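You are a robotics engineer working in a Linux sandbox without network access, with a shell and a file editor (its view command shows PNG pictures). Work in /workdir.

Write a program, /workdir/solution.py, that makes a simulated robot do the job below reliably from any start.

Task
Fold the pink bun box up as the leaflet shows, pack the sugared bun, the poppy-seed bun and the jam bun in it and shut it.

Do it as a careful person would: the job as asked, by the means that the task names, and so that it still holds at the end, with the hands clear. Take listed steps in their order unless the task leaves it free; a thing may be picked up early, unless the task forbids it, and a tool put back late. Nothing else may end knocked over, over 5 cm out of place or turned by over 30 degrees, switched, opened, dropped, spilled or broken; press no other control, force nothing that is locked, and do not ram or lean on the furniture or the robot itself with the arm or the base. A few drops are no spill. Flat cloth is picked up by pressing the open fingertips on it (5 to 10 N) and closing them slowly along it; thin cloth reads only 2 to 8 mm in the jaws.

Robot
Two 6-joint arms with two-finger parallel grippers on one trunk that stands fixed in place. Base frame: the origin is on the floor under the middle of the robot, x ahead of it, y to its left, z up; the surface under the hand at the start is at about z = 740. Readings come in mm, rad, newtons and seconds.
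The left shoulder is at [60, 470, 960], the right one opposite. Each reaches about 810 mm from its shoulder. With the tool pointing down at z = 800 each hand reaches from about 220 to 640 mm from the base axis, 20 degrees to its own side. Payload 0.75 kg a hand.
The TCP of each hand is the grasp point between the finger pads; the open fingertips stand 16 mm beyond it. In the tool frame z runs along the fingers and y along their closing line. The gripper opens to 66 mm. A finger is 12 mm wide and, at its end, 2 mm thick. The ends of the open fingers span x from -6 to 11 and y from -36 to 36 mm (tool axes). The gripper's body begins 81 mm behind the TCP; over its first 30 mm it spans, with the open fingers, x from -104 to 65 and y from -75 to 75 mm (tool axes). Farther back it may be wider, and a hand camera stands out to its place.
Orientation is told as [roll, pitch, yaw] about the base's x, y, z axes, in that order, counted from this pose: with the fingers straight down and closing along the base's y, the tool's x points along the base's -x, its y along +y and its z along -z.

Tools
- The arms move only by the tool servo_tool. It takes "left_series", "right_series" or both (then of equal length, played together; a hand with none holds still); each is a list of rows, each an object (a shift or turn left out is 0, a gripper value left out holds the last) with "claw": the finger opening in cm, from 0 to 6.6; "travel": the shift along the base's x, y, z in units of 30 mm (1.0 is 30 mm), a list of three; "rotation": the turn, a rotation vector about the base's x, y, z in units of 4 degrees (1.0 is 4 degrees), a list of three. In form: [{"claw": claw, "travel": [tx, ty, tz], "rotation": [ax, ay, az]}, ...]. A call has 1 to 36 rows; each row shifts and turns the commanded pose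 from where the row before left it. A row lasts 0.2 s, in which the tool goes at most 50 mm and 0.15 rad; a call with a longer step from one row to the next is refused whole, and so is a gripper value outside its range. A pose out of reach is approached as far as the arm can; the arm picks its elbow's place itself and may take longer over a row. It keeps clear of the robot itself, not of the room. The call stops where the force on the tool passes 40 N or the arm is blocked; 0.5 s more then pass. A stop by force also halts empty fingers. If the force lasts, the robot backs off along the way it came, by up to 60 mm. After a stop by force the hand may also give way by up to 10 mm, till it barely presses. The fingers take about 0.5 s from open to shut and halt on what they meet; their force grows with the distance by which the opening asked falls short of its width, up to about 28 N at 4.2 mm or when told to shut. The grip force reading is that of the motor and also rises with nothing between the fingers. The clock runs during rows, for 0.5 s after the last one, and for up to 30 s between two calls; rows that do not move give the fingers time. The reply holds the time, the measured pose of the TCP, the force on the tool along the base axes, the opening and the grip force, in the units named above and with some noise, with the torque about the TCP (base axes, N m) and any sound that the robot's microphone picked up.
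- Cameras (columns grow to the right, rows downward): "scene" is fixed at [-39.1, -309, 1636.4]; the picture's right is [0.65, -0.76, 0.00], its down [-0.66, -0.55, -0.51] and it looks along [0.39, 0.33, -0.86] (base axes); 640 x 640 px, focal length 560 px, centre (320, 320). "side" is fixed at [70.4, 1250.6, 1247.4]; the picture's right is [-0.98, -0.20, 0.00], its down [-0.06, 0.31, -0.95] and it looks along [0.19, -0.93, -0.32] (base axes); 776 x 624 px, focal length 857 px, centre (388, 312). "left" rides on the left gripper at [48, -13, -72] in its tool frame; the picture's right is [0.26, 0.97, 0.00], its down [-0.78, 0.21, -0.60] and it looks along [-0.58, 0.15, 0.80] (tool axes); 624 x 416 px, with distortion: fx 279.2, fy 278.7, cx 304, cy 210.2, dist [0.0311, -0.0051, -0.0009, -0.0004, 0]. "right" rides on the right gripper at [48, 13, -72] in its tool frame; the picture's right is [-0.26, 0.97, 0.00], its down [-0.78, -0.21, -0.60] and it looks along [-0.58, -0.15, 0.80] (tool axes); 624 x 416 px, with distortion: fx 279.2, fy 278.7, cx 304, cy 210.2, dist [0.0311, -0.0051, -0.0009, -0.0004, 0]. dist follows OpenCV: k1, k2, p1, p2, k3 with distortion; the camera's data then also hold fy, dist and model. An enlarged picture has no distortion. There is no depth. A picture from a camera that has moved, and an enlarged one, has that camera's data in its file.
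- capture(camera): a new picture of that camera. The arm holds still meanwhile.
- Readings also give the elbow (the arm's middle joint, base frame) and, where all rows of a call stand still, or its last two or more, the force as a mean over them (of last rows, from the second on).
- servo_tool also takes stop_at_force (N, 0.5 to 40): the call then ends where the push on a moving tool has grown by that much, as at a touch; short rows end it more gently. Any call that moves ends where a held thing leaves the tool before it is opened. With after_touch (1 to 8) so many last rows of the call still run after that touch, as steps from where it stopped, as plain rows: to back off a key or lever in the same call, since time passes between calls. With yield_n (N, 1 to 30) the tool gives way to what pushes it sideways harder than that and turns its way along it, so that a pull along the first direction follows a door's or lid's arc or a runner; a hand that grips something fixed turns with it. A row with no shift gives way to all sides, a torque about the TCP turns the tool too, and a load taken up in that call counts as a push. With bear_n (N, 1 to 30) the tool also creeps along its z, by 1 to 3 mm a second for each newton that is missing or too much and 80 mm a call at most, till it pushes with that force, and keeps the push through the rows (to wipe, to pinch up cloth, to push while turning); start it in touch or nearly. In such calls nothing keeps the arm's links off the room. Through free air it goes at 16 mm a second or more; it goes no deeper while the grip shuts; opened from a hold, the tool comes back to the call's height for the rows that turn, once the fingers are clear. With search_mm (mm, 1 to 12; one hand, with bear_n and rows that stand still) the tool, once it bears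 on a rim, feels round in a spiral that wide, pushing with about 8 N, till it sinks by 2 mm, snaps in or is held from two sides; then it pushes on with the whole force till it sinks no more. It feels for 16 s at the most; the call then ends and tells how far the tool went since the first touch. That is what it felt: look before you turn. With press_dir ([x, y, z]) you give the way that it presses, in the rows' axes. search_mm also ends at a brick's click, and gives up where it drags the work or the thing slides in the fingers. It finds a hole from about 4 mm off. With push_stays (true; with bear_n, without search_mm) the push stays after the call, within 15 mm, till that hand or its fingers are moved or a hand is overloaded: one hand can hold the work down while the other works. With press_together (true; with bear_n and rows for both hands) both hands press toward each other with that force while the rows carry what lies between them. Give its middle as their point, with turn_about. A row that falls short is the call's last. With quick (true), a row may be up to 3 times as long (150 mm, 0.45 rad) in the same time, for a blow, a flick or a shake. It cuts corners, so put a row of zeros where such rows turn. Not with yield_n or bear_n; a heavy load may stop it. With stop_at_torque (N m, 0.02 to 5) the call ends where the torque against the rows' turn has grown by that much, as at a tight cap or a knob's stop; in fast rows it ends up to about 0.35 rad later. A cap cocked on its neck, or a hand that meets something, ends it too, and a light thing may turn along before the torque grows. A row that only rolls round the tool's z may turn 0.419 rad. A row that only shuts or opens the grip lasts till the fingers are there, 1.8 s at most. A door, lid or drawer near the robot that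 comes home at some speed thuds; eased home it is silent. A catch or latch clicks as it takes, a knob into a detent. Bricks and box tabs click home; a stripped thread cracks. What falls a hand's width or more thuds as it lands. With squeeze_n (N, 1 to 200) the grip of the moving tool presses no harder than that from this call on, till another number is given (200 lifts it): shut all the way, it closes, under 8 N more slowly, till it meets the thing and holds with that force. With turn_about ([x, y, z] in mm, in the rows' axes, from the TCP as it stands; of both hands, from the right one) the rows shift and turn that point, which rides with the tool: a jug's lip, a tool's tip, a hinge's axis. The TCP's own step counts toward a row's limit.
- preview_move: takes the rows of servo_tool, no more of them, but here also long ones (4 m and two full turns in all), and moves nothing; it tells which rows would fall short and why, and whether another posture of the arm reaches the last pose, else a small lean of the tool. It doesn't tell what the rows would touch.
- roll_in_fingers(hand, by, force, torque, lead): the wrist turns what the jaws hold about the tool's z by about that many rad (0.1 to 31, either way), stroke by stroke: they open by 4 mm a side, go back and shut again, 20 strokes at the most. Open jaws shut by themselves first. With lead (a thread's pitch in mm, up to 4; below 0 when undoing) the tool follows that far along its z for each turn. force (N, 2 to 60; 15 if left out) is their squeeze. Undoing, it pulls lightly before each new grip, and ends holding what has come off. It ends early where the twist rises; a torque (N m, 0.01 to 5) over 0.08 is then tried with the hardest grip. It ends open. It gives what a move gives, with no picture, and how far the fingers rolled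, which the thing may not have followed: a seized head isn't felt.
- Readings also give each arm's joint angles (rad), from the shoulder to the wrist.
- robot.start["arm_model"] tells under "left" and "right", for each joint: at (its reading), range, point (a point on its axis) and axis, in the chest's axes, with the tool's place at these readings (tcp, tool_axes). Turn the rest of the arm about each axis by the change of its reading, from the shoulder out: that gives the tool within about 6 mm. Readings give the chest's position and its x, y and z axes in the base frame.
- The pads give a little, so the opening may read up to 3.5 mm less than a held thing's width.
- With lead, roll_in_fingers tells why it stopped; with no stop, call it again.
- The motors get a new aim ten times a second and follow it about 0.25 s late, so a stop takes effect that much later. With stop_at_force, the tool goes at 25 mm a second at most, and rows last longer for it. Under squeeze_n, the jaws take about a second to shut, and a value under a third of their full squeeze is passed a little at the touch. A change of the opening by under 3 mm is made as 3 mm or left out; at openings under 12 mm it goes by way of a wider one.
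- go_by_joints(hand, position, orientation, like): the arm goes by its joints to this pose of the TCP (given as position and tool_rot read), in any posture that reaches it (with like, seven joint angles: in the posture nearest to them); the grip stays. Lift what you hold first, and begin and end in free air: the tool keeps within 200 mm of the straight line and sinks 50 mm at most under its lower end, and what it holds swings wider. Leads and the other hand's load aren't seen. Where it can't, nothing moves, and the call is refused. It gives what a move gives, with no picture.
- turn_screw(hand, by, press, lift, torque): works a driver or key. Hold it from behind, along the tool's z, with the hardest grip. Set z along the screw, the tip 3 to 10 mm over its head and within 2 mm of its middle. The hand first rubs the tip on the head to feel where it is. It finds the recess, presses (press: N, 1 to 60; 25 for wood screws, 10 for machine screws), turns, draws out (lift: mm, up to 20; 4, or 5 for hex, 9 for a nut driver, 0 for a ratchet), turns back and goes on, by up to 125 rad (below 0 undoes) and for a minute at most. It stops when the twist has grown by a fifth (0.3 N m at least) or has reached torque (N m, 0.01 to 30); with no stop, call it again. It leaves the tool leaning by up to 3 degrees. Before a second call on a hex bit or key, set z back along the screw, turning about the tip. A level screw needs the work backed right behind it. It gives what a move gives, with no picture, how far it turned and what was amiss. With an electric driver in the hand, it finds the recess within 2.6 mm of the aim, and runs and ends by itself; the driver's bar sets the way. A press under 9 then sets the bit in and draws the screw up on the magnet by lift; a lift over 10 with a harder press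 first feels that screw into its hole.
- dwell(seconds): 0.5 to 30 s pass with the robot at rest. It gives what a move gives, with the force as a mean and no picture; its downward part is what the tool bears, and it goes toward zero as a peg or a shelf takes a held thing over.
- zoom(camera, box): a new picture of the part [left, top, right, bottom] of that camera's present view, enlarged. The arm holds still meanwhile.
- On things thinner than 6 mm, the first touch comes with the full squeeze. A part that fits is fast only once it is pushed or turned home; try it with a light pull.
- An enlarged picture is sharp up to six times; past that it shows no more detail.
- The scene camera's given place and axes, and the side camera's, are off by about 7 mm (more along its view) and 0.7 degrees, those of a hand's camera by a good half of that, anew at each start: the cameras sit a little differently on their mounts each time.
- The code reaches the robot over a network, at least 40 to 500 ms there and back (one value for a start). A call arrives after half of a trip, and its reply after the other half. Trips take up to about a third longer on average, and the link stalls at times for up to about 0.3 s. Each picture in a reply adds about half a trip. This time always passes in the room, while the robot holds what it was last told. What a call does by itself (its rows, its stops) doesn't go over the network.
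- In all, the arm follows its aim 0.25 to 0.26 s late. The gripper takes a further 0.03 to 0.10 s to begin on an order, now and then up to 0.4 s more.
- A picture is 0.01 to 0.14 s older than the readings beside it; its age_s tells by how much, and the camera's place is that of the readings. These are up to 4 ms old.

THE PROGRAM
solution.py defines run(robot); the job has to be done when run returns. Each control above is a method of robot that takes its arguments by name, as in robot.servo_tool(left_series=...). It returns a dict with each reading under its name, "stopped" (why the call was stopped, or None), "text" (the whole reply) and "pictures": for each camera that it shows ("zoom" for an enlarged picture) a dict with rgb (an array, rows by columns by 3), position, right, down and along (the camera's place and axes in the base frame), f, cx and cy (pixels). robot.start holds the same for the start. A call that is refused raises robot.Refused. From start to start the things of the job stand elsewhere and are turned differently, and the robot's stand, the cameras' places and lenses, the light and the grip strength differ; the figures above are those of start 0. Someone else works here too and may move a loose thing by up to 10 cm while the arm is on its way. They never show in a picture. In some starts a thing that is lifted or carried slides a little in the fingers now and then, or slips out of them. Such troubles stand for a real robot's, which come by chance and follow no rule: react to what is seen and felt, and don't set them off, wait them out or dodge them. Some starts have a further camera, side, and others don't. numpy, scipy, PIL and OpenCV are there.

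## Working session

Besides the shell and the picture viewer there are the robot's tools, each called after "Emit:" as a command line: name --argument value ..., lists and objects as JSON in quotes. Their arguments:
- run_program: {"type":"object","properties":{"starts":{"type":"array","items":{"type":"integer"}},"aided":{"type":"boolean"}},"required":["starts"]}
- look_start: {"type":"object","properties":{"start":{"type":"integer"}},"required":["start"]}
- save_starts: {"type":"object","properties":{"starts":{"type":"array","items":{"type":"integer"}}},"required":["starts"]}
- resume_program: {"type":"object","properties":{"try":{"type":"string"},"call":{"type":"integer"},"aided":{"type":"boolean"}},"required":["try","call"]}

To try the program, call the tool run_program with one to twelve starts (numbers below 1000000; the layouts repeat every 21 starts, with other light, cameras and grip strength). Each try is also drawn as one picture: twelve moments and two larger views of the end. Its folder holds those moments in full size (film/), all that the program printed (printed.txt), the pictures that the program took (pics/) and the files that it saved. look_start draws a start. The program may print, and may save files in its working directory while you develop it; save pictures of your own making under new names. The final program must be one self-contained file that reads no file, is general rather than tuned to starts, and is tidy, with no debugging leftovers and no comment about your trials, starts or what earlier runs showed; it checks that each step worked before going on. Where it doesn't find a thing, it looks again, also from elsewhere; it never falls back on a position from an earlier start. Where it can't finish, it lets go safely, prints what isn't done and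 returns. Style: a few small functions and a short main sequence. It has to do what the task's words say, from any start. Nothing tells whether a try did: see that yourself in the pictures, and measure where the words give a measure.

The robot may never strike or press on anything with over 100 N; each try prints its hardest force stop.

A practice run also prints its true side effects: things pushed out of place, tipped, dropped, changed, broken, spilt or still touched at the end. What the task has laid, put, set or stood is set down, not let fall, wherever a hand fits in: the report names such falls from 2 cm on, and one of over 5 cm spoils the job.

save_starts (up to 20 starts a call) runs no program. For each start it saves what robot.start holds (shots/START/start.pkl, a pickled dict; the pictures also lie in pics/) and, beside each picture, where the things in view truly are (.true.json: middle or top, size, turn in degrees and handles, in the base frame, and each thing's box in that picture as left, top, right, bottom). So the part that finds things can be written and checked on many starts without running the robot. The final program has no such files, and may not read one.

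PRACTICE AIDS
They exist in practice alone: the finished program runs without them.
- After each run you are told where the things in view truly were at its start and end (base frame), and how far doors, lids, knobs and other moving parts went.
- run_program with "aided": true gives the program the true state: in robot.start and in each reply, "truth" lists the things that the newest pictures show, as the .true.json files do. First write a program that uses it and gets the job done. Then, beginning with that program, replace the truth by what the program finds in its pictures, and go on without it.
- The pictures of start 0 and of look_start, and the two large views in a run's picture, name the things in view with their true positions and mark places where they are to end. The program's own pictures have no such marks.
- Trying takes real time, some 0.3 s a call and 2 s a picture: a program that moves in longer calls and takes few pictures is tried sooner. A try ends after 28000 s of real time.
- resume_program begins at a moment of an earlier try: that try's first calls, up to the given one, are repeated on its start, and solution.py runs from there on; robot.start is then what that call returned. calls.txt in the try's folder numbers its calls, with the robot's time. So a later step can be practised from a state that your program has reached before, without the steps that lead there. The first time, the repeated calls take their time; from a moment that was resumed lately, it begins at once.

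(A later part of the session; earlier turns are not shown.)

```bash
cd /workdir && cat dev/ops.py dev/lid.py
```

```text
# ---------------------------------------------------------------- folding

def pinch_path(box, edge, out, bulk, tilt, top):
    """One pad finds a flat flap's edge while the other fingertip presses on the card; then the hand rocks back."""
    out, bulk = box.R @ out, box.R @ bulk

    def tilted(angle):
        return between(out, UP, angle) * 33, aim(between(-UP, out, angle), bulk)

    def finding(angle, gap, height=0, down=0, inward=0):
        half, R = tilted(angle)
        return Pose(box.at(*edge, height) + out * gap - half, R, 66, -UP * down - out * inward)

    def rocking(angle):
        half, R = tilted(angle)
        return Pose(box.at(*edge, CARD) - out * 67 + half, R, 52, -UP * 22)

    return ([finding(-4, 4, 12), finding(-4, 4, 5), finding(-4, 3, 0, 3), finding(-4, -1, 0, 3, 2),
             finding(tilt, -1, 0, 3, 1), finding(tilt, -1, 0, 22)],
            [rocking(angle) for angle in np.arange(tilt + 0.5, 3, 0.5)], [rocking(angle) for angle in np.linspace(6, top, 5)])


def pinch_up(rig, name, crease, edge, bulk, top):
    """Raise a flap's edge off the table."""
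    out, arm = PANELS[crease][2], rig.arms[name]
    rig.travel(name, pinch_path(rig.box, edge, out, bulk, 0, top)[0][0])
    for tilt in (-1.2, -0.6, -1.8, -1.2):
        rig.locate(name)
        find, lift, rock = pinch_path(rig.box, edge, out, bulk, tilt, top)
        rig.hands.settle({name: find[1]})
        rig.move({name: find[2:]}, step=2)
        rig.hands.grip(name, 52, 6); st(rig, 'squeezed', name)
        rig.move({name: lift})
        held = arm.width > 56
        if held:
            rig.move({name: rock}, turn=4, squeeze_n=12); st(rig, 'rocked', name)
            rig.hands.wait(2)
        rig.hands.grip(name, 66)
        rig.move({name: [arm.goal.moved(UP * 8 + rig.box.R @ out * 8), find[0].moved(UP * 40)]})
        rig.eyes.expect(crease, held * (top * 0.55 - 4), 6)
        rig.eyes.loosen(4, 2)
        rig.locate(name); st(rig, 'free', name)
        if rig.box.angles[crease] > 4:
            return
        rig.move({name: find[0]})
    raise Trouble(f'the {crease} does not come up')


def sweep_path(box, crease, edge, bulk, end, leans, pitch):
    """One pad takes a flap's raised edge along and lays the flap over."""
    _, at, out, _ = PANELS[crease]
    length, start = (vec(*edge, 0) - at) @ out, box.angles[crease]
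    hinge, out, bulk = box.at(*(edge - out[:2] * length), CARD / 2), box.R @ out, box.R @ bulk
    below = min((length * sind(start) - 0.5) / sind(84 - leans[0]), 0.3 * length)

    def pad(angle, gap=0, press=0, height=0):
        lean = np.interp(angle, (50, 178), leans)
        R = aim(between(between(-UP, -out, lean), bulk, pitch), bulk)
        outer, along = R[:, 1] * np.sign(R[:, 1] @ out), between(out, UP, angle)
        depth = np.interp(angle, (50 - leans[0], 80 - leans[0], 178), (below, 0.3 * length, 0.42 * length))
        point = hinge + along * length - between(out, UP, max(angle, 84 - lean)) * depth + out * gap
        point[2] = max(point[2], TABLE + 4.9 * abs(R[2, 0]) + 2.3 * abs(outer[2]) + CARD * 2 * angle / 180) + height
        claw = np.interp(angle, (90, 140), (66, 36))
        return Pose(point - outer * claw / 2, R, claw, -along * press)

    return [pad(start, 7, 0, 10), pad(start, 6)] + [pad(a, 0, np.interp(a, (40, 70), (3, 0))) for a in np.linspace(start, end, 14)]


def sweep_over(rig, name, crease, edge, bulk, end=178, hold=1):
    options = (((2, 2), 0), ((2, 30), 0), ((14, 30), 0), ((14, 30), 20), ((20, 45), 22), ((28, 48), 30))
    if crease != 'front':
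        options = options[2:]
    choice = options[rig.first_in_reach(name, [sweep_path(rig.box, crease, edge, bulk, end, *option) for option in options])]
    rig.travel(name, sweep_path(rig.box, crease, edge, bulk, end, *choice)[0])
    rig.locate(name)
    path = sweep_path(rig.box, crease, edge, bulk, end, *choice); log(choice)
    rig.hands.settle({name: path[1]})
    steps(rig, name, path[2:], step=8)
    rig.hands.wait(hold)
    rig.move({name: [pose.moved(UP * 3) for pose in path[:6:-1]] + [path[6].moved(UP * 50)]}, step=15)
    rig.eyes.expect(crease, 90, 8)
    rig.eyes.loosen(2, 1)
    rig.look(name); st(rig, 'done', name)


def straddle(leading, trailing, R):
    """The pose with one pad at a point, and the other so far from it along the closing line (a vector)."""
    return Pose(leading + trailing / 2, R, np.linalg.norm(trailing))


def roll_path(hinge, out, inward, fingers, bulk, radius):
    """One finger sweeps a standing flap round its crease while the other backs the panel that bears it."""
    R = aim(fingers, bulk)
    path = []
    for angle in (-55, -20, 10, 40, 70, 100, 125, 145, 160, 168):
        point = between(out, inward, angle) * radius
        behind = np.interp(angle, (100, 160, 176), (14, 4, 1))
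        path.append(straddle(hinge + point, -inward * max(point @ inward + behind, 2), R))
    return path


def clamp_pose(box, name):
    inward = -SIDES[name] * box.v
    wall = between(-box.u, UP, box.angles['front'])
    return Pose(box.on('front', -53.5 - 36, 58 * SIDES[name]), aim(between(-wall, inward, 33), inward), 30)


def clamp_front(rig, name):
    """Take the standing front wall between the fingers and press it on the table."""
    rig.travel(name, clamp_pose(rig.box, name).drawn_back(45))
    rig.locate(name)
    pose = clamp_pose(rig.box, name)
    rig.hands.settle({name: pose})
    rig.hands.grip(name, 0)
    rig.move({name: pose.moved(claw=0, push=-UP * 10)}); st(rig, 'clamped', name)


def roll_ear(rig, side):
    def paths():
        box = rig.box
        out, inward = box.v * SIDES[side], box.turns[NAMES.index('front')][:, 2]
        hinge = box.on('front', -53.5 - 28, 103.5 * SIDES[side])
        return [roll_path(hinge, out, inward, between(-between(-box.u, UP, box.angles['front']), -out, lean), -out, 29)
                for lean in (28, 38)]

    choice = rig.first_in_reach(side, paths())
    rig.travel(side, paths()[choice][0].drawn_back(45))
    rig.locate(side)
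    path = paths()[choice]; log(choice)
    rig.hands.settle({side: path[0]})
    steps(rig, side, path[1:], step=10)
    rig.move({side: [path[-1].moved(rig.box.u * 20, 66), path[-1].moved(rig.box.u * 20 + UP * 60, 66)]})
    rig.eyes.expect(f'{side} front ear', 92, 8)
    rig.eyes.loosen(2, 1)
    rig.look(side); st(rig, 'done', side)


def crank_pose(box, angle):
    """The jaws hold the left back ear and carry it round the back wall's crease, pressing the box on the table."""
    point = box.folded({'back': angle, 'left back ear': 90}).on('left back ear', 53.5 + 9, 103.5 + 40)
    R = aim(between(-UP, box.u, np.interp(angle, (0, 56, 75), (-32, 24, 26))), -box.u)
    down, back = np.interp(angle, (0, 8, 30, 60), (12, 22, 12, 9)), np.interp(angle, (0, 8, 30), (0, 4, 0))
    return Pose(point, R, 0, -UP * down - box.u * back)


def raise_back(rig):
    rig.travel('left', crank_pose(rig.box, 0).moved(UP * 45, 50), 15)
    rig.locate('left')
    box, angle = rig.box, 89
    path = [crank_pose(box, a) for a in np.linspace(0, angle, 12)]
    rig.hands.settle({'left': [path[0].moved(UP * 30, 36), path[0].moved(claw=30)]})
    rig.hands.grip('left', 0); st(rig, 'gripped', 'left')
    steps(rig, 'left', path, step=4)
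    rig.eyes.expect('left back ear', 90, 3)
    rig.eyes.expect('back', 88, 3)
    rig.eyes.loosen(2, 1)
    for _ in range(4):
        rig.look('scene')
        short = 89.5 - rig.box.angles['back']; log('back seen', rig.box.angles['back'], true_back(rig))
        if abs(short) < 1.2:
            return
        angle += short
        rig.move({'left': crank_pose(box, angle)})
        rig.eyes.expect('back', 89.5, 3)


def rim_path(box, side, rows):
    """Rows: the outer fingertip (outward from the side wall's crease, height), pitch, opening, push down and inward."""
    out, path = box.v * SIDES[side], []
    for far, height, lean, pitch, claw, *push in rows:
        R = aim(between(between(-UP, -out, lean), box.u, pitch), box.u)
        pose = straddle(box.at(6, 105.7 * SIDES[side], height) + out * far, between(-out, UP, lean) * claw, R)
        path.append(pose.moved(push=-UP * push[0] - out * push[1]) if push else pose)
    return path


INNER_SWEEP = [(138, 16, 25, 0, 0), (137, 3, 25, 0, 0), (125, 3, 25, 0, 0), (121, 15, 25, 0, 0), (114, 30, 25, 3, 0), (99, 45, 25, 6, 0),
               (83, 49, 25, 8, 0), (68, 48, 25, 12, 0), (51, 43, 25, 16, 0), (39, 31, 25, 18, 0), (33, 17, 25, 18, 0), (31, 7, 25, 18, 0, 2, 0)]


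def crease_inner(rig, side):
    """Lay the inner wall over, so that it stays standing."""
    rig.travel(side, rim_path(rig.box, side, INNER_SWEEP)[0].moved(UP * 60, 66), 30)
    rig.locate(side)
    path = rim_path(rig.box, side, INNER_SWEEP)
    rig.hands.settle({side: [path[0].moved(UP * 30), path[1]]})
    steps(rig, side, path[2:], step=8, turn=4)
    rig.hands.wait(5)
    rig.move({side: [pose.moved() for pose in path[-2:5:-1]] + [path[6].moved(UP * 50, 66)]}, step=12)
    rig.eyes.expect(f'{side} inner', 92, 6)
    rig.eyes.expect(f'{side} top', 9, 2)


def crease_outer(rig, side):
    """Wedge a fingertip under the outer wall's end and lift it once, so that it stays off the table."""
    def pose(angle, radius, press=0, down=0):
        far, height = radius * cosd(angle), 1.3 + radius * sind(angle)
        return wall_pose(rig.box, side, -1, 6, far, height, 38, 0, 0, down + press * sind(angle), press * cosd(angle))

    rig.hands.settle({side: [pose(0, 78).moved(UP * 75), pose(0, 78).moved(UP * 25), pose(0, 77).moved(UP * 3)]})
    steps(rig, side, [pose(0, 76, 0, 4)], step=2)
    steps(rig, side, [pose(0, 67, 0, 3), pose(0, 66, 5, 3)], step=2)
    steps(rig, side, [pose(2, 66, 5), pose(6, 66, 5), pose(12, 66, 4)], step=2)
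    steps(rig, side, [pose(angle, 64, 3) for angle in range(22, 80, 11)], step=6)
    rig.hands.wait(1)
    rig.move({side: [pose(60, 66), pose(40, 72), pose(25, 85), pose(25, 85).moved(UP * 75)]}, step=12)
    rig.eyes.expect(f'{side} outer', 30, 12)
    rig.look(side); st(rig, 'outer', side)


def wall_pose(box, side, finger, u, far, height, lean, roll, yaw=0, down=0, inward=0):
    """The open hand comes from outside a side wall, with the corner of its upper (1) or lower (-1) finger at a point."""
    out = box.v * SIDES[side]
    ahead, along = between(-out, box.u, yaw), between(box.u, out, yaw)
    above = between(ahead, UP, lean)
    bulk = between(along, above, roll)
    corner = between(above, -along, roll) * 33 - bulk * 4.9 * min(roll / 20, 1)
    point = box.at(u, 105.7 * SIDES[side], height) + out * far
    return Pose(point - corner * finger, aim(between(-UP, ahead, lean), bulk), 66, -UP * down - out * inward)


# The outer wall's angle, the lower fingertip's distance from its crease and from its face, the hand's lean and roll.
WALL_RISE = [(18, 85, 1, 54, 0), (18, 58, 1, 54, 0), (30, 55, 1, 57, 0), (40, 55, 1, 57, 5), (50, 53, 1, 57, 18), (60, 51, 1, 60, 30),
             (70, 48, 1, 64, 40), (80, 46, 1, 67, 48), (90, 45, 1, 70, 53)]


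def rise_path(box, side):
    return [wall_pose(box, side, -1, 18, along * cosd(angle) + gap * sind(angle),
                      CARD / 2 + along * sind(angle) - gap * cosd(angle), lean, roll)
            for angle, along, gap, lean, roll in WALL_RISE]


# The upper fingertip's place (outward from the crease, height), the hand's yaw, its push down and inward.
TOP_TOUCH = [(-8, 68, -1, 0, 0), (-8, 65, 0, 6, 0)]
TOP_BEND = [(-9, 65, 7, 12, 1), (-10, 64, 9, 17, 3), (-12, 63, 10, 20, 4), (-13, 62, 10, 24, 3), (-13, 61, 10, 28, 2)]
TOP_KEEP = [(-13, 63, 7, 14, 2), (-12, 64, 3, 9, 1)]
TOP_AFRESH = [(-11, 66, 2, 0, 0), (-11, 70, 2, 0, 0), (-11, 65, 2, 2, 0), (-11, 64, 2, 7, 1)]
TOP_LOCK = [(-11, 63, 4, 15, 3), (-12, 62, 7, 21, 3), (-12, 62, 9, 25, 2), (-13, 61, 10, 29, 1), (-13, 61, 10, 33, 1), (-13, 61, 10, 37, 1)]


def top_path(box, side, rows):
    """The upper finger's edge presses on the wall's top while the lower finger backs the wall."""
    return [wall_pose(box, side, 1, -38, far, height, 65, 60, *rest) for far, height, *rest in rows]


def home_path(box, side):
    """From inside the box, the shut fingers swing the inner wall down against the ears."""
    out = box.v * SIDES[side]
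    R = aim(between(between(-UP, out, 40), box.u, 6), -box.u)
    return [Pose(box.at(3, 105.7 * SIDES[side], height) + out * far, R, 0, out * push) for far, height, push in
            ((-52, 90, 0), (-48, 64, 0), (-42, 42, 0), (-30, 26, 1), (-22, 20, 0), (-14, 14, 1), (-7, 12, 3), (-4, 12, 4))]


def raise_wall(rig, side):
    path = rise_path(rig.box, side)
    rig.travel(side, path[0].drawn_back(30).moved(UP * 30), 20, path + top_path(rig.box, side, TOP_BEND))
    rig.locate(side)
    path = rise_path(rig.box, side)
    rig.hands.settle({side: path[:2]}, step=10)
    steps(rig, side, path[2:], step=6, turn=4)


def lock_wall(rig, side):
    far, box = OTHER[side], rig.box
    steps(rig, side, top_path(box, side, TOP_TOUCH + TOP_BEND), step=3, turn=4)
    rig.move({side: top_path(box, side, TOP_KEEP)}, step=3)
    rig.hands.grip(far, 34); st(rig, 'let go', side)
    rig.retreat(far, 90)
    path = home_path(box, side)
    rig.travel(far, path[0], 40, path)
    steps(rig, far, path[1:5], step=6)
    rig.hands.heard = ''
    for _ in range(2):
        steps(rig, side, top_path(box, side, TOP_AFRESH), step=3)
        steps(rig, far, path[5:], step=3)
        for pose, pusher in zip(top_path(box, side, TOP_LOCK), (7, 7, 6, 5, 5, 5)):
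            rig.move({side: pose, far: path[pusher]}, step=3)
            rig.hands.wait(1.5); st(rig, 'press', side)
            if 'click' in rig.hands.heard:
                return
        rig.move({far: path[4], side: top_path(box, side, TOP_KEEP[-1:])}, step=5)


def wall_grip(box, side, claw):
    return Pose(box.at(-12, 102.8 * SIDES[side], 42), aim(between(-UP, box.u, 15), -box.u), claw)


def take_wall(rig, name, side, push=0):
    """Take a locked side wall between the fingers."""
    rig.travel(name, wall_grip(rig.box, side, 50).drawn_back(50), 30)
    rig.locate(name)
    pose = wall_grip(rig.box, side, 40)
    rig.hands.settle({name: pose})
    rig.hands.grip(name, 0)
    rig.move({name: pose.moved(claw=0, push=-UP * push)}); st(rig, 'gripped', name)


def leave_wall(rig, name):
    rig.move({name: rig.arms[name].goal.moved()})
    rig.hands.grip(name, 40)
    rig.retreat(name, 70)


def carry(rig, place):
    """Slide the box to a place by its right wall."""
    take_wall(rig, 'left', 'right')
    start = rig.box
    path = [wall_grip(Box(start.place + (place - start.place) * k / 4, start.angles), 'right', 0) for k in range(1, 5)]
    rig.hands.settle({'left': path}, step=10, turn=3)
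    rig.eyes.forget(PLACE, vec(4, 4, 3), place); st(rig, 'carried', 'left')
    leave_wall(rig, 'left')
    rig.locate('left')


# ---------------------------------------------------------------- packing

BUN_RADIUS, BUN_HEIGHT = 25.5, 24
# Each bun's place in the box, with the hand's pitch and its lean away from the nearer side wall.
BUN_PLACES = {'sugared': (-10, 52, 8, 13), 'poppy-seed': (18, 0, 18, 0), 'jam': (-10, -52, 8, -13)}


def bun_pose(centre, box, kind, claw, yaw=0):
    pitch, lean = BUN_PLACES[kind][2:]
    R = about(UP, yaw) @ aim(between(between(-UP, box.v, lean), box.u, pitch), -box.u)
    return Pose(centre + R[:, 2] * 3, R, claw)


def pack_bun(rig, kind, centre):
    name, box = 'right', rig.box
    arm = rig.arms[name]
    yaws = (0, 25, -25, 50)
    yaw = yaws[rig.first_in_reach(name, [[bun_pose(centre, box, kind, 66, yaw)] for yaw in yaws])]
    pose = bun_pose(centre, box, kind, 66, yaw)
    rig.travel(name, pose.moved(UP * 60), 20)
    rig.robot.save('bun', rig.eyes.shoot(name).rgb)
    rig.hands.settle({name: pose}, step=10)
    rig.hands.grip(name, 0, 4); st(rig, 'bun', name); log(rig.robot.last['right_grip_force'])
    down = bun_pose(box.at(*BUN_PLACES[kind][:2], CARD + BUN_HEIGHT / 2 + 1), box, kind, 0)
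    rig.move({name: [pose.moved(UP * 20, 0), pose.moved(UP * 85, 0), down.moved(UP * 90 - box.u * 12)]}, step=15, turn=5); st(rig, 'over', name)
    rig.robot.save('over', rig.eyes.shoot(name).rgb)
    rig.hands.settle({name: [down.moved(UP * 55), down.moved(UP * 6)]}, step=10)
    rig.move({name: down}, step=3); st(rig, 'down', name)
    rig.hands.grip(name, arm.width + 8)
    rig.move({name: [down.moved(UP * 30, arm.goal.claw), down.moved(UP * 90 - box.u * 12, arm.goal.claw)]}, step=10)
    rig.robot.save('out', rig.eyes.shoot(name).rgb); st(rig, 'out', name)


# ---------------------------------------------------------------- shutting

def wing_path(box, side):
    out, lid = box.v * SIDES[side], box.turns[NAMES.index('lid')]
    hinge = box.on('lid', 115.4 + 72, 98 * SIDES[side])
    return roll_path(hinge, out, lid[:, 2], between(-lid[:, 0], -out, 80), lid[:, 0], 30)


def roll_wing(rig, side):
    path = wing_path(rig.box, side)
    rig.travel(side, path[0].drawn_back(45), 20, path)
    rig.locate(side)
    path = wing_path(rig.box, side)
    rig.hands.settle({side: path[0]})
    steps(rig, side, path[1:], step=10)


def lid_clamp(box, side, angle, push=6):
    """The jaws hold the lid with its wing laid against it, and press the box on the table."""
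    box = box.folded({'lid': angle})
    lid = box.turns[NAMES.index('lid')]
    return Pose(box.on('lid', 115.4 + 72, 70 * SIDES[side], 1), wing_path(box, side)[0].R, 0, -lid[:, 0] * push)


def tuck_pose(box, lid, tuck, gap=0):
    """The shut fingers touch the tuck's outer face."""
    box, R = box.folded({'lid': lid, 'tuck': tuck}), aim(between(-UP, box.u, 18), -box.u)
    normal = -box.turns[NAMES.index('tuck')][:, 2]
    return Pose(box.on('tuck', 220 + 32, 25, -CARD / 2 - gap - 4.9 * abs(normal @ R[:, 0])), R, 0)


def lid_press(box, lid, gap=0, push=0):
    box, R = box.folded({'lid': lid}), aim(between(-UP, box.u, 18), -box.u)
    return Pose(box.on('lid', 115.4 + 88, 25, -CARD / 2 - gap), R, 0, -UP * push)


TUCK_IN = [(52, angle) for angle in range(0, 114, 14)] + [(56, 114), (61, 114), (66, 110), (70, 105)]
```

```bash
cd /workdir && cat dev/dbg.py dev/s5.py dev/s7.py dev/off.py
```

```text
# ---------------------------------------------------------------- dev only
import pickle, time
from PIL import Image
np.set_printoptions(precision=1, suppress=True, linewidth=220)
LOG = open('log.txt', 'w')
def log(*a): print(*a, file=LOG, flush=True)
QUIET = ('.png', 'stops so far', 'stopped in row', 'taken', 'joints allow', 'of its own')
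SHORT = {'front wall': 'front', 'back wall': 'back', 'tuck flap': 'tuck'}
SHOW = []; DIG = [0]
class Spy:
    """Wraps the robot, keeps the truth."""
    def __init__(s, robot):
        s._r = robot; s.start = robot.start; s.Refused = robot.Refused; s.truth = {}; s.n = 0; s.calls = 0; s.t = 0; s.fresh = []; s.note(robot.start)
    def note(s, r):
        s.t = r.get('time', s.t)
        if 'truth' in r: s.fresh = []
        for t in r.get('truth', []):
            k = t['name'].replace('pink bun box', '').strip() or 'box'
            k = SHORT.get(k, k).replace('outer wall', 'outer').replace('wall top', 'top').replace('inner wall', 'inner').replace('lid wing', 'wing')
            s.truth[k] = t; s.fresh.append(k)
        for l in r.get('text', '').split('\n'):
            if l.strip() and not l.startswith(('left_', 'right_', 'time', 'chest', 'truth', '[', '{')) and not any(w in l for w in QUIET) or any(w in l.lower() for w in ('click', 'sound', 'hear')): log('  TEXT', s.t, l[:300])
        for k in r:
            if not k.startswith(('left', 'right', 'chest', 'time', 'text', 'truth', 'pictures', 'stopped', 'arm_model', 'taken')) and 'times' not in k: log('  KEY', k, str(r[k])[:100])
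        if r.get('stopped'): log('  STOP', s.t, str(r['stopped'])[:150])
        if 'left_position' in r: s.last = r
        return r
    def __getattr__(s, k):
        def f(**kw):
            s.calls += 1
            return s.note(getattr(s._r, k)(**kw))
        return f
    def folds(s):
        b = s.truth.get('box')
        if not b: return ''
        ab = lambda k: ''.join(w[0] for w in k.split()) if ' ' in k else k
        return f"{b['centre']} {b['yaw'] + 90:.0f} t{b['tilt']} " + ' '.join(f"{ab(k)}{'' if k in s.fresh else '?'}={s.truth[k]['now']:.{DIG[0]}f}" for k in CREASES if k in s.truth and abs(s.truth[k]['now']) > 0.6 and (not SHOW or ab(k) in SHOW))
    def save(s, name, rgb):
        s.n += 1; Image.fromarray(rgb).save(f'v{s.n:02d}_{name}.png')
    def snap(s, name, p=None, half=200, cam=None):
        cam = cam or CAM[0]
        c = s.start['pictures'].get(cam) if 'pictures' in s.start else None
        if c is None:
            if not hasattr(s, '_' + cam) or callable(getattr(s, '_' + cam)): s.__dict__['_' + cam] = s.capture(camera=cam)['pictures'][cam]
            c = s.__dict__['_' + cam]
        d = np.array(p) - c['position']; z = d @ c['along']; k = half * c['f'] / z; Hh, W = c['rgb'].shape[:2]
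        u, v = c['cx'] + c['f'] * (d @ c['right']) / z, c['cy'] + c['f'] * (d @ c['down']) / z
        b = [int(max(0, u - k)), int(max(0, v - k * .75)), int(min(W, u + k)), int(min(Hh, v + k * .75))]
        s.save(name, s.zoom(camera=cam, box=b)['pictures']['zoom']['rgb'])
def overlay(E, pic):
    im = pic.rgb.copy(); box = E.box; view = E.view(pic)
    for i, (_, _, _, o) in enumerate(PANELS.values()):
        P = box.points(np.full(len(o), i), np.c_[o, np.zeros(len(o))])
        if ((P - view[0]) @ view[1][:, 2]).min() > 20: cv2.polylines(im, [np.round(pic.project(P, view) * 8).astype(np.int32)], True, (0, 255, 255), 1, cv2.LINE_AA, 3)
    return im
def st(rig, tag, *hs):
    b = rig.box; out = []
    for h in hs:
        a = rig.arms[h]; p = a.pose()
        out.append(f"{h[0]} tip{(p.tip - b.origin) @ b.R} off{(p.tip - a.goal.tip) @ b.R} F{a.force @ b.R} w{a.width}")
    log(f'{tag} t={rig.robot.t:.0f}', *out, '|', rig.robot.folds())
SAVE_LOOKS = [False]
def ab(k): return ''.join(w[0] for w in k.split()) if ' ' in k else k
def dbg_look(rig, pic, found):
    if not found or SAVE_LOOKS[0]:
        b = rig.box
        log('   look', pic.camera, found, rig.eyes.good, '/', rig.eyes.shown, b.place, ' '.join(f'{ab(k)}={a:.0f}' for k, a in b.angles.items() if abs(a) > 1.5))
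        if not found or SAVE_LOOKS[0] > 1: rig.robot.save('look', overlay(rig.eyes, pic))
FINE = [False]; CAM = ['side']
def steps(rig, name, path, snaps=(), **kw):
    if not FINE[0]:
        stop = rig.move({name: path}, **kw); st(rig, 'path', name); return stop
    rig.robot.capture(camera='side')
    for i, p in enumerate(path):
        stop = rig.move({name: p}, **kw); st(rig, f' {i}', name)
        if i in snaps or (FINE[0] is not True and i in FINE[0]): rig.robot.snap(f'p{i}', p.tip + UP * 20, 120)
        if stop: return stop
def true_back(rig):
    T = rig.robot.truth
    for k, v in (('right wing', 0), ('left wing', 0), ('lid', 0)):
        if k in rig.robot.fresh:
            w = (vec(*T[k]['centre']) - vec(*T['box']['centre'])) @ about(UP, T['box']['yaw'] + 90)
            return round(90 - np.degrees(np.arctan2(w[0] - 53.5, w[2])), 1)
def cheat(rig):
    for c in ('scene', 'side'): rig.robot.capture(camera=c)
    T = rig.robot.truth
    for k in CREASES:
        if k in T and abs(T[k]['now'] - rig.box.angles[k]) > 4 and k in rig.robot.fresh: log('CHEAT', k, T[k]['now'], round(rig.box.angles[k])); rig.eyes.expect(k, T[k]['now'], 1.5)
    b = T['box']; p = vec(*b['centre'][:2], b['yaw'] + 90)
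    if np.abs(p - rig.box.place).max() > 4: log('CHEAT place', p, rig.box.place); rig.eyes.forget(PLACE, vec(2, 2, 1), p)
    log('TRUE', rig.robot.folds())
def checkpoint(rig, name):
    cheat(rig)
    rig.hands.take(rig.robot.dwell(seconds=0.5))
    state = dict(name=name, calls=rig.robot.calls, eyes={k: v for k, v in vars(rig.eyes).items() if k not in ('hands', 'robot')}, truth=rig.robot.truth,
                 rig={k: v for k, v in vars(rig).items() if k not in ('hands', 'robot', 'arms', 'move', 'eyes')},
                 arms={n: {**vars(a), 'goal': vars(a.goal)} for n, a in rig.arms.items()})
    pickle.dump(state, open(f'ck_{name}.pkl', 'wb')); log('CHECKPOINT', name, rig.robot.calls)
def stages(robot, steps, until=None):
    import base64, traceback
    robot = Spy(robot); rig = Rig(robot); names = [n for n, _ in steps]; first = 0
    if RESUME:
        state = pickle.loads(base64.b64decode(RESUME)); first = names.index(state['name']) + 1
        vars(rig.eyes).update(state['eyes']); vars(rig).update(state['rig']); robot.calls = state['calls']; robot.truth = state['truth']
        for n, a in rig.arms.items(): vars(a).update(state['arms'][n]); a.goal = Pose(**a.goal)
    try:
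        for n, f in steps[first:]:
            log('==', n); f(rig); checkpoint(rig, n)
            if n == until: break
    except Exception:
        log(traceback.format_exc()[-700:])
        try: robot.snap('fail', rig.box.at(0, 0, 70), 260)
        except Exception: pass
    return rig
RESUME = None

X, Y = vec(1, 0, 0), vec(0, 1, 0)
def s_survey(rig):
    survey(rig)
    for _ in range(2):
        if abs(rig.box.place[2]) > 4 or abs(rig.box.place[1] - Y0) > 10: rig.drag(vec(345, Y0, 0)); st(rig, 'dragged', 'left')
    rig.park('right')
def s_pinch(rig):
    SAVE_LOOKS[0] = 1
    pinch_up(rig, 'left', 'left inner', (0, 231), X, 35)
    pinch_up(rig, 'left', 'left back ear', (79, 151.8), X, 38)
    pinch_up(rig, 'left', 'right back ear', (79, -151.8), X, 38)
    pinch_up(rig, 'left', 'right inner', (0, -231), X, 35)
    pinch_up(rig, 'left', 'front', (-114.7, 22), Y, 28)
def s_front(rig):
    SAVE_LOOKS[0] = 1
    rig.hold('right', 26, 76, 26)
    sweep_over(rig, 'left', 'front', (-114.7, 22), Y, 158, 8)
def s_lbe(rig):
    sweep_over(rig, 'left', 'left back ear', (79, 151.8), X, 163)
def s_rbe(rig):
    SAVE_LOOKS[0] = 1
    rig.retreat('right'); rig.retreat('left', 30)
    rig.hold('left', 26, 76, 26)
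    sweep_over(rig, 'right', 'right back ear', (79, -151.8), X, 163)
def s_rfe(rig):
    SAVE_LOOKS[0] = 1
    rig.retreat('right', 60); rig.retreat('left', 90)
    clamp_front(rig, 'left')
    roll_ear(rig, 'right')
def s_crank(rig):
    rig.hands.grip('left', 30); rig.retreat('left'); rig.park('right')
    raise_back(rig)
def s_rwall(rig):
    FINE[0] = (11, 14, 16)
    CAM[0] = 'scene'
    assert rig.robot.truth['back']['now'] > 80
    roll_wall(rig, 'right')
    rig.robot.snap('right', rig.box.at(0, 0, 60), 200)
Y0 = 190
STEPS = [('survey', s_survey), ('pinch', s_pinch), ('front', s_front), ('lbe', s_lbe), ('rbe', s_rbe), ('rfe', s_rfe), ('crank', s_crank),
 ('rwall', s_rwall)]
def run(robot):
    stages(robot, STEPS)
def s_prep(rig):
    rig.hands.grip('left', 30); rig.retreat('left'); rig.hold('left', 8, 76, 26)
    crease_inner(rig, 'right')
def s_outer(rig):
    crease_outer(rig, 'right')
def s_crank(rig):
    rig.retreat('left'); rig.park('right')
    raise_back(rig)
def s_rise(rig): raise_wall(rig, 'right')
def s_lock(rig):
    CAM[0] = 'scene'; FINE[0] = False
    lock_wall(rig, 'right')
def s_free(rig):
    g = rig.arms['left'].goal; rig.move({'left': g.moved(rig.box.v * 25 + UP * 10)}); rig.retreat('left', 90)
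    g = rig.arms['right'].goal; rig.move({'right': [g.moved(), g.moved(UP * 15), g.moved(UP * 15).drawn_back(60)]}, step=8)
STEPS[-2:] = [('prep', s_prep), ('outer', s_outer), ('crank', s_crank), ('rise', s_rise), ('lock', s_lock), ('free', s_free)]
SHOW[:] = 'back rbe rfe ro rt ri'.split(); DIG[0] = 1

def s_carry(rig):
    SAVE_LOOKS[0] = 1; SHOW[:] = 'back front lbe lfe lo lt li'.split(); DIG[0] = 0
    for k, a in (('back', 85), ('right outer', 89.6), ('right top', 91), ('right inner', 89), ('right back ear', 89.5), ('right front ear', 89.5)): rig.eyes.expect(k, a, 0.5)
    rig.eyes.loosen(5, 3)
    rig.park('right')
    carry(rig, vec(350, 55, 0)); rig.park('left')
    take_wall(rig, 'right', 'right', 18)
def s_lfe(rig):
    SAVE_LOOKS[0] = 1; SHOW[:] = 'back front lbe lfe lo lt li'.split(); DIG[0] = 0
    roll_ear(rig, 'left')
def s_linner(rig):
    SAVE_LOOKS[0] = 1; SHOW[:] = 'back front lbe lfe lo lt li'.split(); DIG[0] = 0
    crease_inner(rig, 'left'); crease_outer(rig, 'left')
def s_lrise(rig):
    SAVE_LOOKS[0] = 1; SHOW[:] = 'back front lbe lfe lo lt li'.split(); DIG[0] = 0
    raise_wall(rig, 'left')
def s_llock(rig):
    SAVE_LOOKS[0] = 1; SHOW[:] = 'back front lbe lfe lo lt li'.split(); DIG[0] = 1
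    lock_wall(rig, 'left')
STEPS += [('carry', s_carry), ('lfe', s_lfe), ('linner', s_linner), ('lrise', s_lrise), ('llock', s_llock)]
for f in ('core','eye','rig','ops','lid','geo'): exec(open(f'/workdir/dev/{f}.py').read())
np.set_printoptions(precision=1, suppress=True, linewidth=220)
A=arms();flat=dict.fromkeys(CREASES,0)
```

```bash
cd /workdir && cat dev/eye.py
```

```text
# ---------------------------------------------------------------- the box

# The blank's own frame: u runs from the front wall to the lid, v to the left.
# Each panel: parent, a point of its crease, the way it extends from there, and its outline (for v >= 0).
MIDDLE_PANELS = {
    'base': (None, (0, 0), (1, 0), [(53.5, 0), (53.5, 105.7), (-53.5, 105.7), (-53.5, 0)]),
    'front': ('base', (-53.5, 0), (-1, 0), [(-53.5, 0), (-53.5, 103.5), (-114.7, 103.5), (-114.7, 10.6), (-111, 9.9),
                                            (-107.3, 7.5), (-104.9, 4), (-104.1, 0)]),
    'back': ('base', (53.5, 0), (1, 0), [(115.4, 0), (115.4, 103.5), (53.5, 103.5), (53.5, 0)]),
    'lid': ('back', (115.4, 0), (1, 0), [(220, 0), (220, 98), (115.4, 98), (115.4, 0)]),
    'tuck': ('lid', (220, 0), (1, 0), [(276, 0), (276, 73), (274.4, 80.5), (269.5, 87), (262.5, 91.3), (255, 93),
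                                       (220, 93), (220, 0)]),
}
SIDE_PANELS = {
    'wing': ('lid', 98, [(215, 98), (195.5, 150.6), (162.3, 150.6), (149, 142.6), (137.5, 133.5), (128.2, 123.5),
                         (121.8, 113.5), (118.9, 106), (117, 98)]),
    'back ear': ('back', 103.5, [(113.4, 103.5), (112, 126.5), (97.5, 151.8), (61, 151.8), (55.3, 148.5), (55.3, 103.5)]),
    'front ear': ('front', 103.5, [(-55.3, 103.5), (-55.3, 148.5), (-61, 151.8), (-97.5, 151.8), (-112, 126.5),
                                   (-113.4, 103.5)]),
    'outer': ('base', 105.7, [(53.8, 105.7), (53.8, 167.8), (-53.8, 167.8), (-53.8, 105.7)]),
    'top': ('outer', 167.8, [(51, 167.8), (51, 172.9), (-51, 172.9), (-51, 167.8)]),
    'inner': ('top', 172.9, [(50.8, 172.9), (48, 231), (38, 231), (36.5, 232.8), (20, 232.8), (18, 231), (-18, 231),
                             (-20, 232.8), (-36.5, 232.8), (-38, 231), (-48, 231), (-50.8, 172.9)]),
}
SIDES = {'left': 1, 'right': -1}
CARD = 1.8


def panel_table():
    panels = {name: (parent, vec(*at, 0), vec(*out, 0), np.array(half + [(u, -v) for u, v in half[-2:0:-1]], float))
              for name, (parent, at, out, half) in MIDDLE_PANELS.items()}
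    for side, s in SIDES.items():
        for name, (parent, v, outline) in SIDE_PANELS.items():
            parent = parent if parent in MIDDLE_PANELS else f'{side} {parent}'
            panels[f'{side} {name}'] = parent, vec(0, v * s, 0), vec(0, s, 0), (np.array(outline) * [1, s])[::s]
    return panels


PANELS = panel_table()
NAMES = list(PANELS)
CREASES = NAMES[1:]


def outline_samples(spacing=4.0):
    """Points along all panels' outlines: their panel, place and outward direction."""
    samples = []
    for index, (_, _, _, outline) in enumerate(PANELS.values()):
        for a, b in zip(outline, np.roll(outline, -1, 0)):
            count = max(1, int(np.linalg.norm(b - a) / spacing))
            out = unit(vec(b[1] - a[1], a[0] - b[0], 0))
            samples += [(index, np.r_[a + (b - a) * (k + 0.5) / count, 0], out) for k in range(count)]
    return [np.array(column) for column in zip(*samples)]


def panel_masks():
    masks = np.zeros((len(PANELS), 600, 600), np.uint8)
    for mask, (_, _, _, outline) in zip(masks, PANELS.values()):
        cv2.fillPoly(mask, [np.round((outline + 300) * 8).astype(np.int32)], 1, shift=3)
    return masks.astype(bool)


EDGE_PANEL, EDGE_POINT, EDGE_OUT = outline_samples()
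MASKS = panel_masks()


class Box:
    """The box at a place (x, y, heading) with its creases folded by the given angles."""

    def __init__(self, place, angles):
        self.place, self.angles = np.array(place, float), dict(angles)
        self.R, self.origin = about(UP, place[2]), vec(place[0], place[1], TABLE)
        self.u, self.v = self.R[:, 0], self.R[:, 1]
        frames = {'base': (self.R, self.origin + UP * CARD / 2)}
        for name in CREASES:
            parent, at, out, _ = PANELS[name]
            turn, (R, p) = rotation(vec(out[1], -out[0], 0) * np.radians(self.angles[name])), frames[parent]
            frames[name] = R @ turn, p + R @ (at - turn @ at)
        self.turns, self.shifts = (np.array(column) for column in zip(*frames.values()))

    def at(self, u, v, height=0.0):
        return self.origin + self.R @ vec(u, v, height)

    def on(self, panel, u, v, off=0.0):
        index = NAMES.index(panel)
        return self.shifts[index] + self.turns[index] @ vec(u, v, off)

    def folded(self, angles):
        return Box(self.place, {**self.angles, **angles})

    def points(self, panels, flat):
        return np.einsum('nij,nj->ni', self.turns[panels], flat) + self.shifts[panels]

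    def hits(self, eye, rays):
        """The nearest panel that each ray meets, or -1."""
        eyes, rays = np.einsum('kji,kj->ki', self.turns, eye - self.shifts), rays @ self.turns
        far = -eyes[:, None, 2] / np.where(np.abs(rays[..., 2]) > 1e-9, rays[..., 2], 1e-9)
        cell = np.clip(eyes[:, None, :2] + rays[..., :2] * far[..., None] + 300.5, 0, 599).astype(int)
        far = np.where(MASKS[np.arange(len(PANELS))[:, None], cell[..., 1], cell[..., 0]] & (far > 0), far, np.inf)
        return np.where(np.isfinite(far.min(0)), far.argmin(0), -1)


# ---------------------------------------------------------------- seeing

class Picture:
    """A picture with its lens, the camera's place as told, and maps of what is pink and what is the robot."""

    def __init__(self, data, camera, arm=None):
        self.camera, self.rgb = camera, data['rgb']
        self.f, self.centre = vec(data['f'], data.get('fy', data['f'])), vec(data['cx'], data['cy'])
        self.dist = np.array(data.get('dist', [0] * 5), float)
        U, _, V = np.linalg.svd(np.array([data['right'], data['down'], data['along']]).T)
        self.told = np.array(data['position'], float), U @ V
        self.q, self.reading = (arm.q, arm.reading) if arm else (None, None)
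        self.colour = cv2.GaussianBlur(self.rgb.astype(np.float32), (0, 0), 0.7)
        self.grey = self.colour.mean(2)
        self.pink = (self.colour[..., 0] - self.colour[..., 1]) / (self.grey + 15)
        dark = ((self.grey < 58) & (self.pink < 0.2)).astype(np.uint8)
        self.dark = cv2.dilate(cv2.morphologyEx(dark, cv2.MORPH_OPEN, np.ones((4, 4))), np.ones((3, 3)))

    def project(self, points, view):
        d = (points - view[0]) @ view[1]
        x, y = np.moveaxis(d[..., :2] / np.maximum(d[..., 2:], 10), -1, 0)
        k1, k2, p1, p2, _ = self.dist
        r = np.minimum(x * x + y * y, 3)
        gain = 1 + k1 * r + k2 * r * r
        return self.centre + self.f * np.stack([x * gain + 2 * p1 * x * y + p2 * (r + 2 * x * x),
                                                y * gain + p1 * (r + 2 * y * y) + 2 * p2 * x * y], -1)

    def rays(self, pixels, view):
        K = np.array([[self.f[0], 0, self.centre[0]], [0, self.f[1], self.centre[1]], [0, 0, 1]])
        flat = cv2.undistortPoints(np.asarray(pixels, float).reshape(-1, 1, 2), K, self.dist)[:, 0]
        return unit(np.c_[flat, np.ones(len(flat))] @ view[1].T)

    def across(self, points, along, outward, view):
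        """Where edge points show, and the outward normals of their edges in the picture."""
        pixels = self.project(points, view)
        normals = unit(self.project(points + along, view) - pixels)[:, ::-1] * [1, -1]
        return pixels, normals * np.sign(((self.project(points + outward, view) - pixels) * normals).sum(1))[:, None]

    def steps(self, image, pixels, normals, span):
        """How much the image falls at each half pixel along the normals, and where the robot is in the way."""
        offsets = np.arange(-span - 3, span + 3.01, 0.5)
        where = np.moveaxis((pixels[:, None] + normals[:, None] * offsets[:, None])[..., ::-1], -1, 0)
        kernel = -np.exp(-(np.arange(-6, 7) / 3) ** 2 / 2) * np.arange(-6, 7)
        fall = cv2.filter2D(map_coordinates(image, where, order=1, mode='nearest'), -1, kernel[None] / kernel[:6].sum())
        hidden = cv2.dilate(map_coordinates(self.dark, where, order=0, cval=1), np.ones((1, 13)))
        return offsets[6:-6], fall[:, 6:-6], hidden[:, 6:-6] > 0


def strongest(offsets, strength):
    """The offset and height of each row's peak, the nearer ones preferred."""
    best = np.clip(np.argmax(strength * (1 - 0.5 * (offsets / offsets[-1]) ** 2), 1), 1, len(offsets) - 2)
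    a, b, c = (strength[np.arange(len(best)), best + k] for k in (-1, 0, 1))
    return offsets[best] + 0.25 * np.clip((a - c) / np.minimum(a - 2 * b + c, -1e-6), -2, 2), b


def finger_edges(width):
    """Points on the edges of the two fingers in the tool's frame, with directions along and out of them."""
    edges = []
    for s in (1, -1):
        inner, outer = vec(-1.07, s * width / 2, 16), vec(8.7, s * (width / 2 + 2.3), 16)
        edges += [(inner + vec(k, 0, 0), vec(1, 0, 0), vec(0, -s, 1)) for k in np.linspace(1.5, 8.3, 5)]
        for start, along, out in ((inner, vec(-0.359, s * 0.098, -1), vec(-1, -s, 0)),
                                  (outer, vec(0.201, s * 0.43, -1), vec(1, s * 0.3, 0))):
            edges += [(start + along * k, along, out) for k in np.linspace(2, 30, 10)]
    return [np.array(column) for column in zip(*edges)]


# One estimate holds the errors of both arms and the scene camera, the present picture's own error, and the box.
ERRORS = {'left': slice(0, 18), 'right': slice(18, 36), 'scene': slice(36, 42)}
SHAKE, PLACE, FOLDS = slice(42, 48), slice(48, 51), slice(51, 67)
ARM_DOUBT = [25] * 6 + [8, 8, 8, 4, 4, 4] + [5, 5, 5, 4, 4, 4]


class Eyes:
    """Keeps the estimate up to date from the edges seen in pictures."""

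    def __init__(self, hands):
        self.hands, self.robot = hands, hands.robot
        self.x = np.zeros(67)
        self.P = np.diag(vec(*ARM_DOUBT, *ARM_DOUBT, 12, 12, 12, 8, 8, 12, *[1] * 6, 10, 10, 3, *[0.3] * 16) ** 2)

    @property
    def box(self):
        return self.box_of(self.x)

    @staticmethod
    def box_of(x):
        return Box(x[PLACE], zip(CREASES, x[FOLDS]))

    def forget(self, part, doubt, value=None):
        self.P[part, :] = self.P[:, part] = 0
        index = np.arange(len(self.x))[part]
        self.P[index, index] = np.square(doubt)
        if value is not None:
            self.x[part] = value

    def expect(self, crease, angle, doubt):
        self.forget(FOLDS.start + CREASES.index(crease), doubt, angle)

    def loosen(self, shift, turn):
        self.P[PLACE, PLACE] += np.diag(vec(shift, shift, turn) ** 2)

    def shoot(self, camera):
        return Picture(self.robot.capture(camera=camera)['pictures'][camera], camera, self.hands.arms.get(camera))

    def view(self, picture, x=None, mount_only=False):
        """The true place and axes of the picture's camera."""
        x = self.x if x is None else x
        error, (p, R) = x[ERRORS[picture.camera]].reshape(-1, 6), picture.told
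        own = error[-1] + (0 if mount_only else x[SHAKE])
        p, R = p + R @ own[3:], R @ rotation(own[:3] / 1000)
        if picture.q is None or mount_only:
            return p, R
        shift, turn = self.hands.arms[picture.camera].correction(picture.q, error)
        return picture.reading[0] + shift + turn @ (p - picture.reading[0]), turn @ R

    def fit(self, match, free, spans):
        """Bring the estimate into line with matched edges. Gives it, its covariance and the remaining misses."""
        x, free = self.x.copy(), np.concatenate([np.arange(len(self.x))[part] for part in free])
        for span in spans:
            misses = match(x, span)
            miss, J = misses(x), []
            for i in free:
                J.append((misses(x + 0.1 * (np.arange(len(x)) == i)) - miss) / 0.1)
            J, noise = np.array(J).T, 0.6 + span / 4
            target, step = J @ (x - self.x)[free] - miss, (x - self.x)[free]
            for _ in range(6):
                weight = 1 / (noise ** 2 + (target - J @ step) ** 2 * 2) / 2
                H = J.T @ (J * weight[:, None])
                gain = self.P[:, free] @ np.linalg.inv(np.eye(len(free)) + H @ self.P[np.ix_(free, free)])
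                x = self.x + gain @ (J.T @ (weight * target))
                step = (x - self.x)[free]
        P = self.P - gain @ H @ self.P[free]
        return x, (P + P.T) / 2, target - J @ step

    def adopt(self, x, P):
        self.x, self.P = x, P
        for name, arm in self.hands.arms.items():
            arm.error = x[ERRORS[name]].reshape(3, 6)

    def find_fingers(self, picture, width):
        """The outline of the fingers tells how the camera sits on the hand."""
        p, R = picture.reading
        points, along, out = (column @ R.T for column in finger_edges(width))

        def match(x, span):
            pixels, normals = picture.across(points + p, along, out, self.view(picture, x, True))
            offsets, fall, _ = picture.steps(np.minimum(picture.grey, 150), pixels, normals, span)
            found, height = strongest(offsets, -fall)
            seen, targets = height > 8, pixels + normals * found[:, None]
            return lambda y: ((picture.project(points + p, self.view(picture, y, True)) - targets) * normals).sum(1)[seen]

        mount = ERRORS[picture.camera].stop
        x, P, miss = self.fit(match, [slice(mount - 6, mount)], (30, 20, 10, 5, 3, 3))
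        if (np.abs(miss) < 1).sum() < 30:
            return False
        self.adopt(x, P)
        return True

    def outline(self, picture, x):
        """The box's edge points that stand against the background, on whichever face lies outermost."""
        box, view = self.box_of(x), self.view(picture, x)
        turns = box.turns[EDGE_PANEL]
        points, out = box.points(EDGE_PANEL, EDGE_POINT), np.einsum('nij,nj->ni', turns, EDGE_OUT)
        pixels, normals = picture.across(points, np.cross(turns[..., 2], out), out, view)
        face = np.sign(((picture.project(points + turns[..., 2], view) - pixels) * normals).sum(1))
        keep = np.flatnonzero(((pixels > 0) & (pixels < picture.grey.shape[::-1])).all(1) & ((points - view[0]) @ view[1][:, 2] > 30))
        if len(keep):
            margin = (1.5 + 1.5 * picture.f[0] / np.linalg.norm(points - view[0], axis=1))[keep, None] * normals[keep]
            inside, beyond = (box.hits(view[0], picture.rays(pixels[keep] + k * margin, view)) for k in (-1, 1))
            keep = keep[(inside == EDGE_PANEL[keep]) & (beyond < 0)]
        flat = EDGE_POINT[keep] + face[keep, None] * UP * CARD / 2
        return EDGE_PANEL[keep], flat, picture.project(box.points(EDGE_PANEL[keep], flat), view), normals[keep]

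    def track(self, picture, spans=(24, 16, 10, 6, 3, 3)):
        """Fit the box's outline. Tells whether enough of it was found where it should be."""
        self.forget(SHAKE, vec(1.5, 1.5, 1.5, 0.4, 0.4, 0.4), 0)
        self.shown = 0

        def match(x, span):
            panels, flat, pixels, normals = self.outline(picture, x)
            if not len(panels):
                return lambda y: np.zeros(1)
            offsets, fall, hidden = picture.steps(picture.pink, pixels, normals, span)
            found, height = strongest(offsets, fall * ~hidden)
            free = ~hidden[:, len(offsets) // 2]
            seen, self.shown = free & (height > 0.08), free.sum()
            panels, flat, targets, normals = panels[seen], flat[seen], (pixels + normals * found[:, None])[seen], normals[seen]
            return lambda y: ((picture.project(self.box_of(y).points(panels, flat), self.view(picture, y)) - targets) * normals).sum(1)

        x, P, miss = self.fit(match, [ERRORS[picture.camera], SHAKE, PLACE, FOLDS], spans)
        self.good = (np.abs(miss) < 1.5).sum()
        if self.good < max(30, 0.6 * self.shown):
            return False
        self.adopt(x, P)
        return True

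    def search(self, pictures, reach, turn):
        """Try the box, folded as it is, at all places within reach of the estimate, and keep the best."""
        box, probes = self.box, []
        for picture in pictures:
            view = self.view(picture)
            points = np.vstack([box.points(EDGE_PANEL, EDGE_POINT + EDGE_OUT * k)[::7] for k in (-14, 14)])
            points = points[points[:, 2] > TABLE - 2]
            pink = np.where(picture.dark, 0, np.where(picture.pink > 0.13, 1, -1))
            expected = np.where(box.hits(view[0], points - view[0]) >= 0, 1, -1)
            probes.append((picture, view, (points - box.origin) @ box.R, expected, np.pad(pink, 1)))
        best = box.place
        for reach, step, turn, notch in ((reach, 16, turn, 8), (16, 4, 8, 2)):
            shifts = np.mgrid[-reach:reach + 1:step, -reach:reach + 1:step, 0:1].reshape(3, -1).T + vec(*best[:2], TABLE)
            scores = {}
            for heading in best[2] + np.arange(-turn, turn + 1, notch):
                score = 0
                for picture, view, points, expected, pink in probes:
                    pixels = picture.project(shifts[:, None] + points @ about(UP, heading).T, view)
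                    cell = np.clip(pixels + 1.5, 0, vec(*pink.shape[::-1]) - 1).astype(int)
                    seen = pink[cell[..., 1], cell[..., 0]]
                    score = score + (seen + 0.5 * np.abs(seen)) @ expected
                scores[(*shifts[score.argmax(), :2], heading)] = score.max()
            best = vec(*max(scores, key=scores.get))
        self.forget(PLACE, vec(12, 12, 4), best)
```

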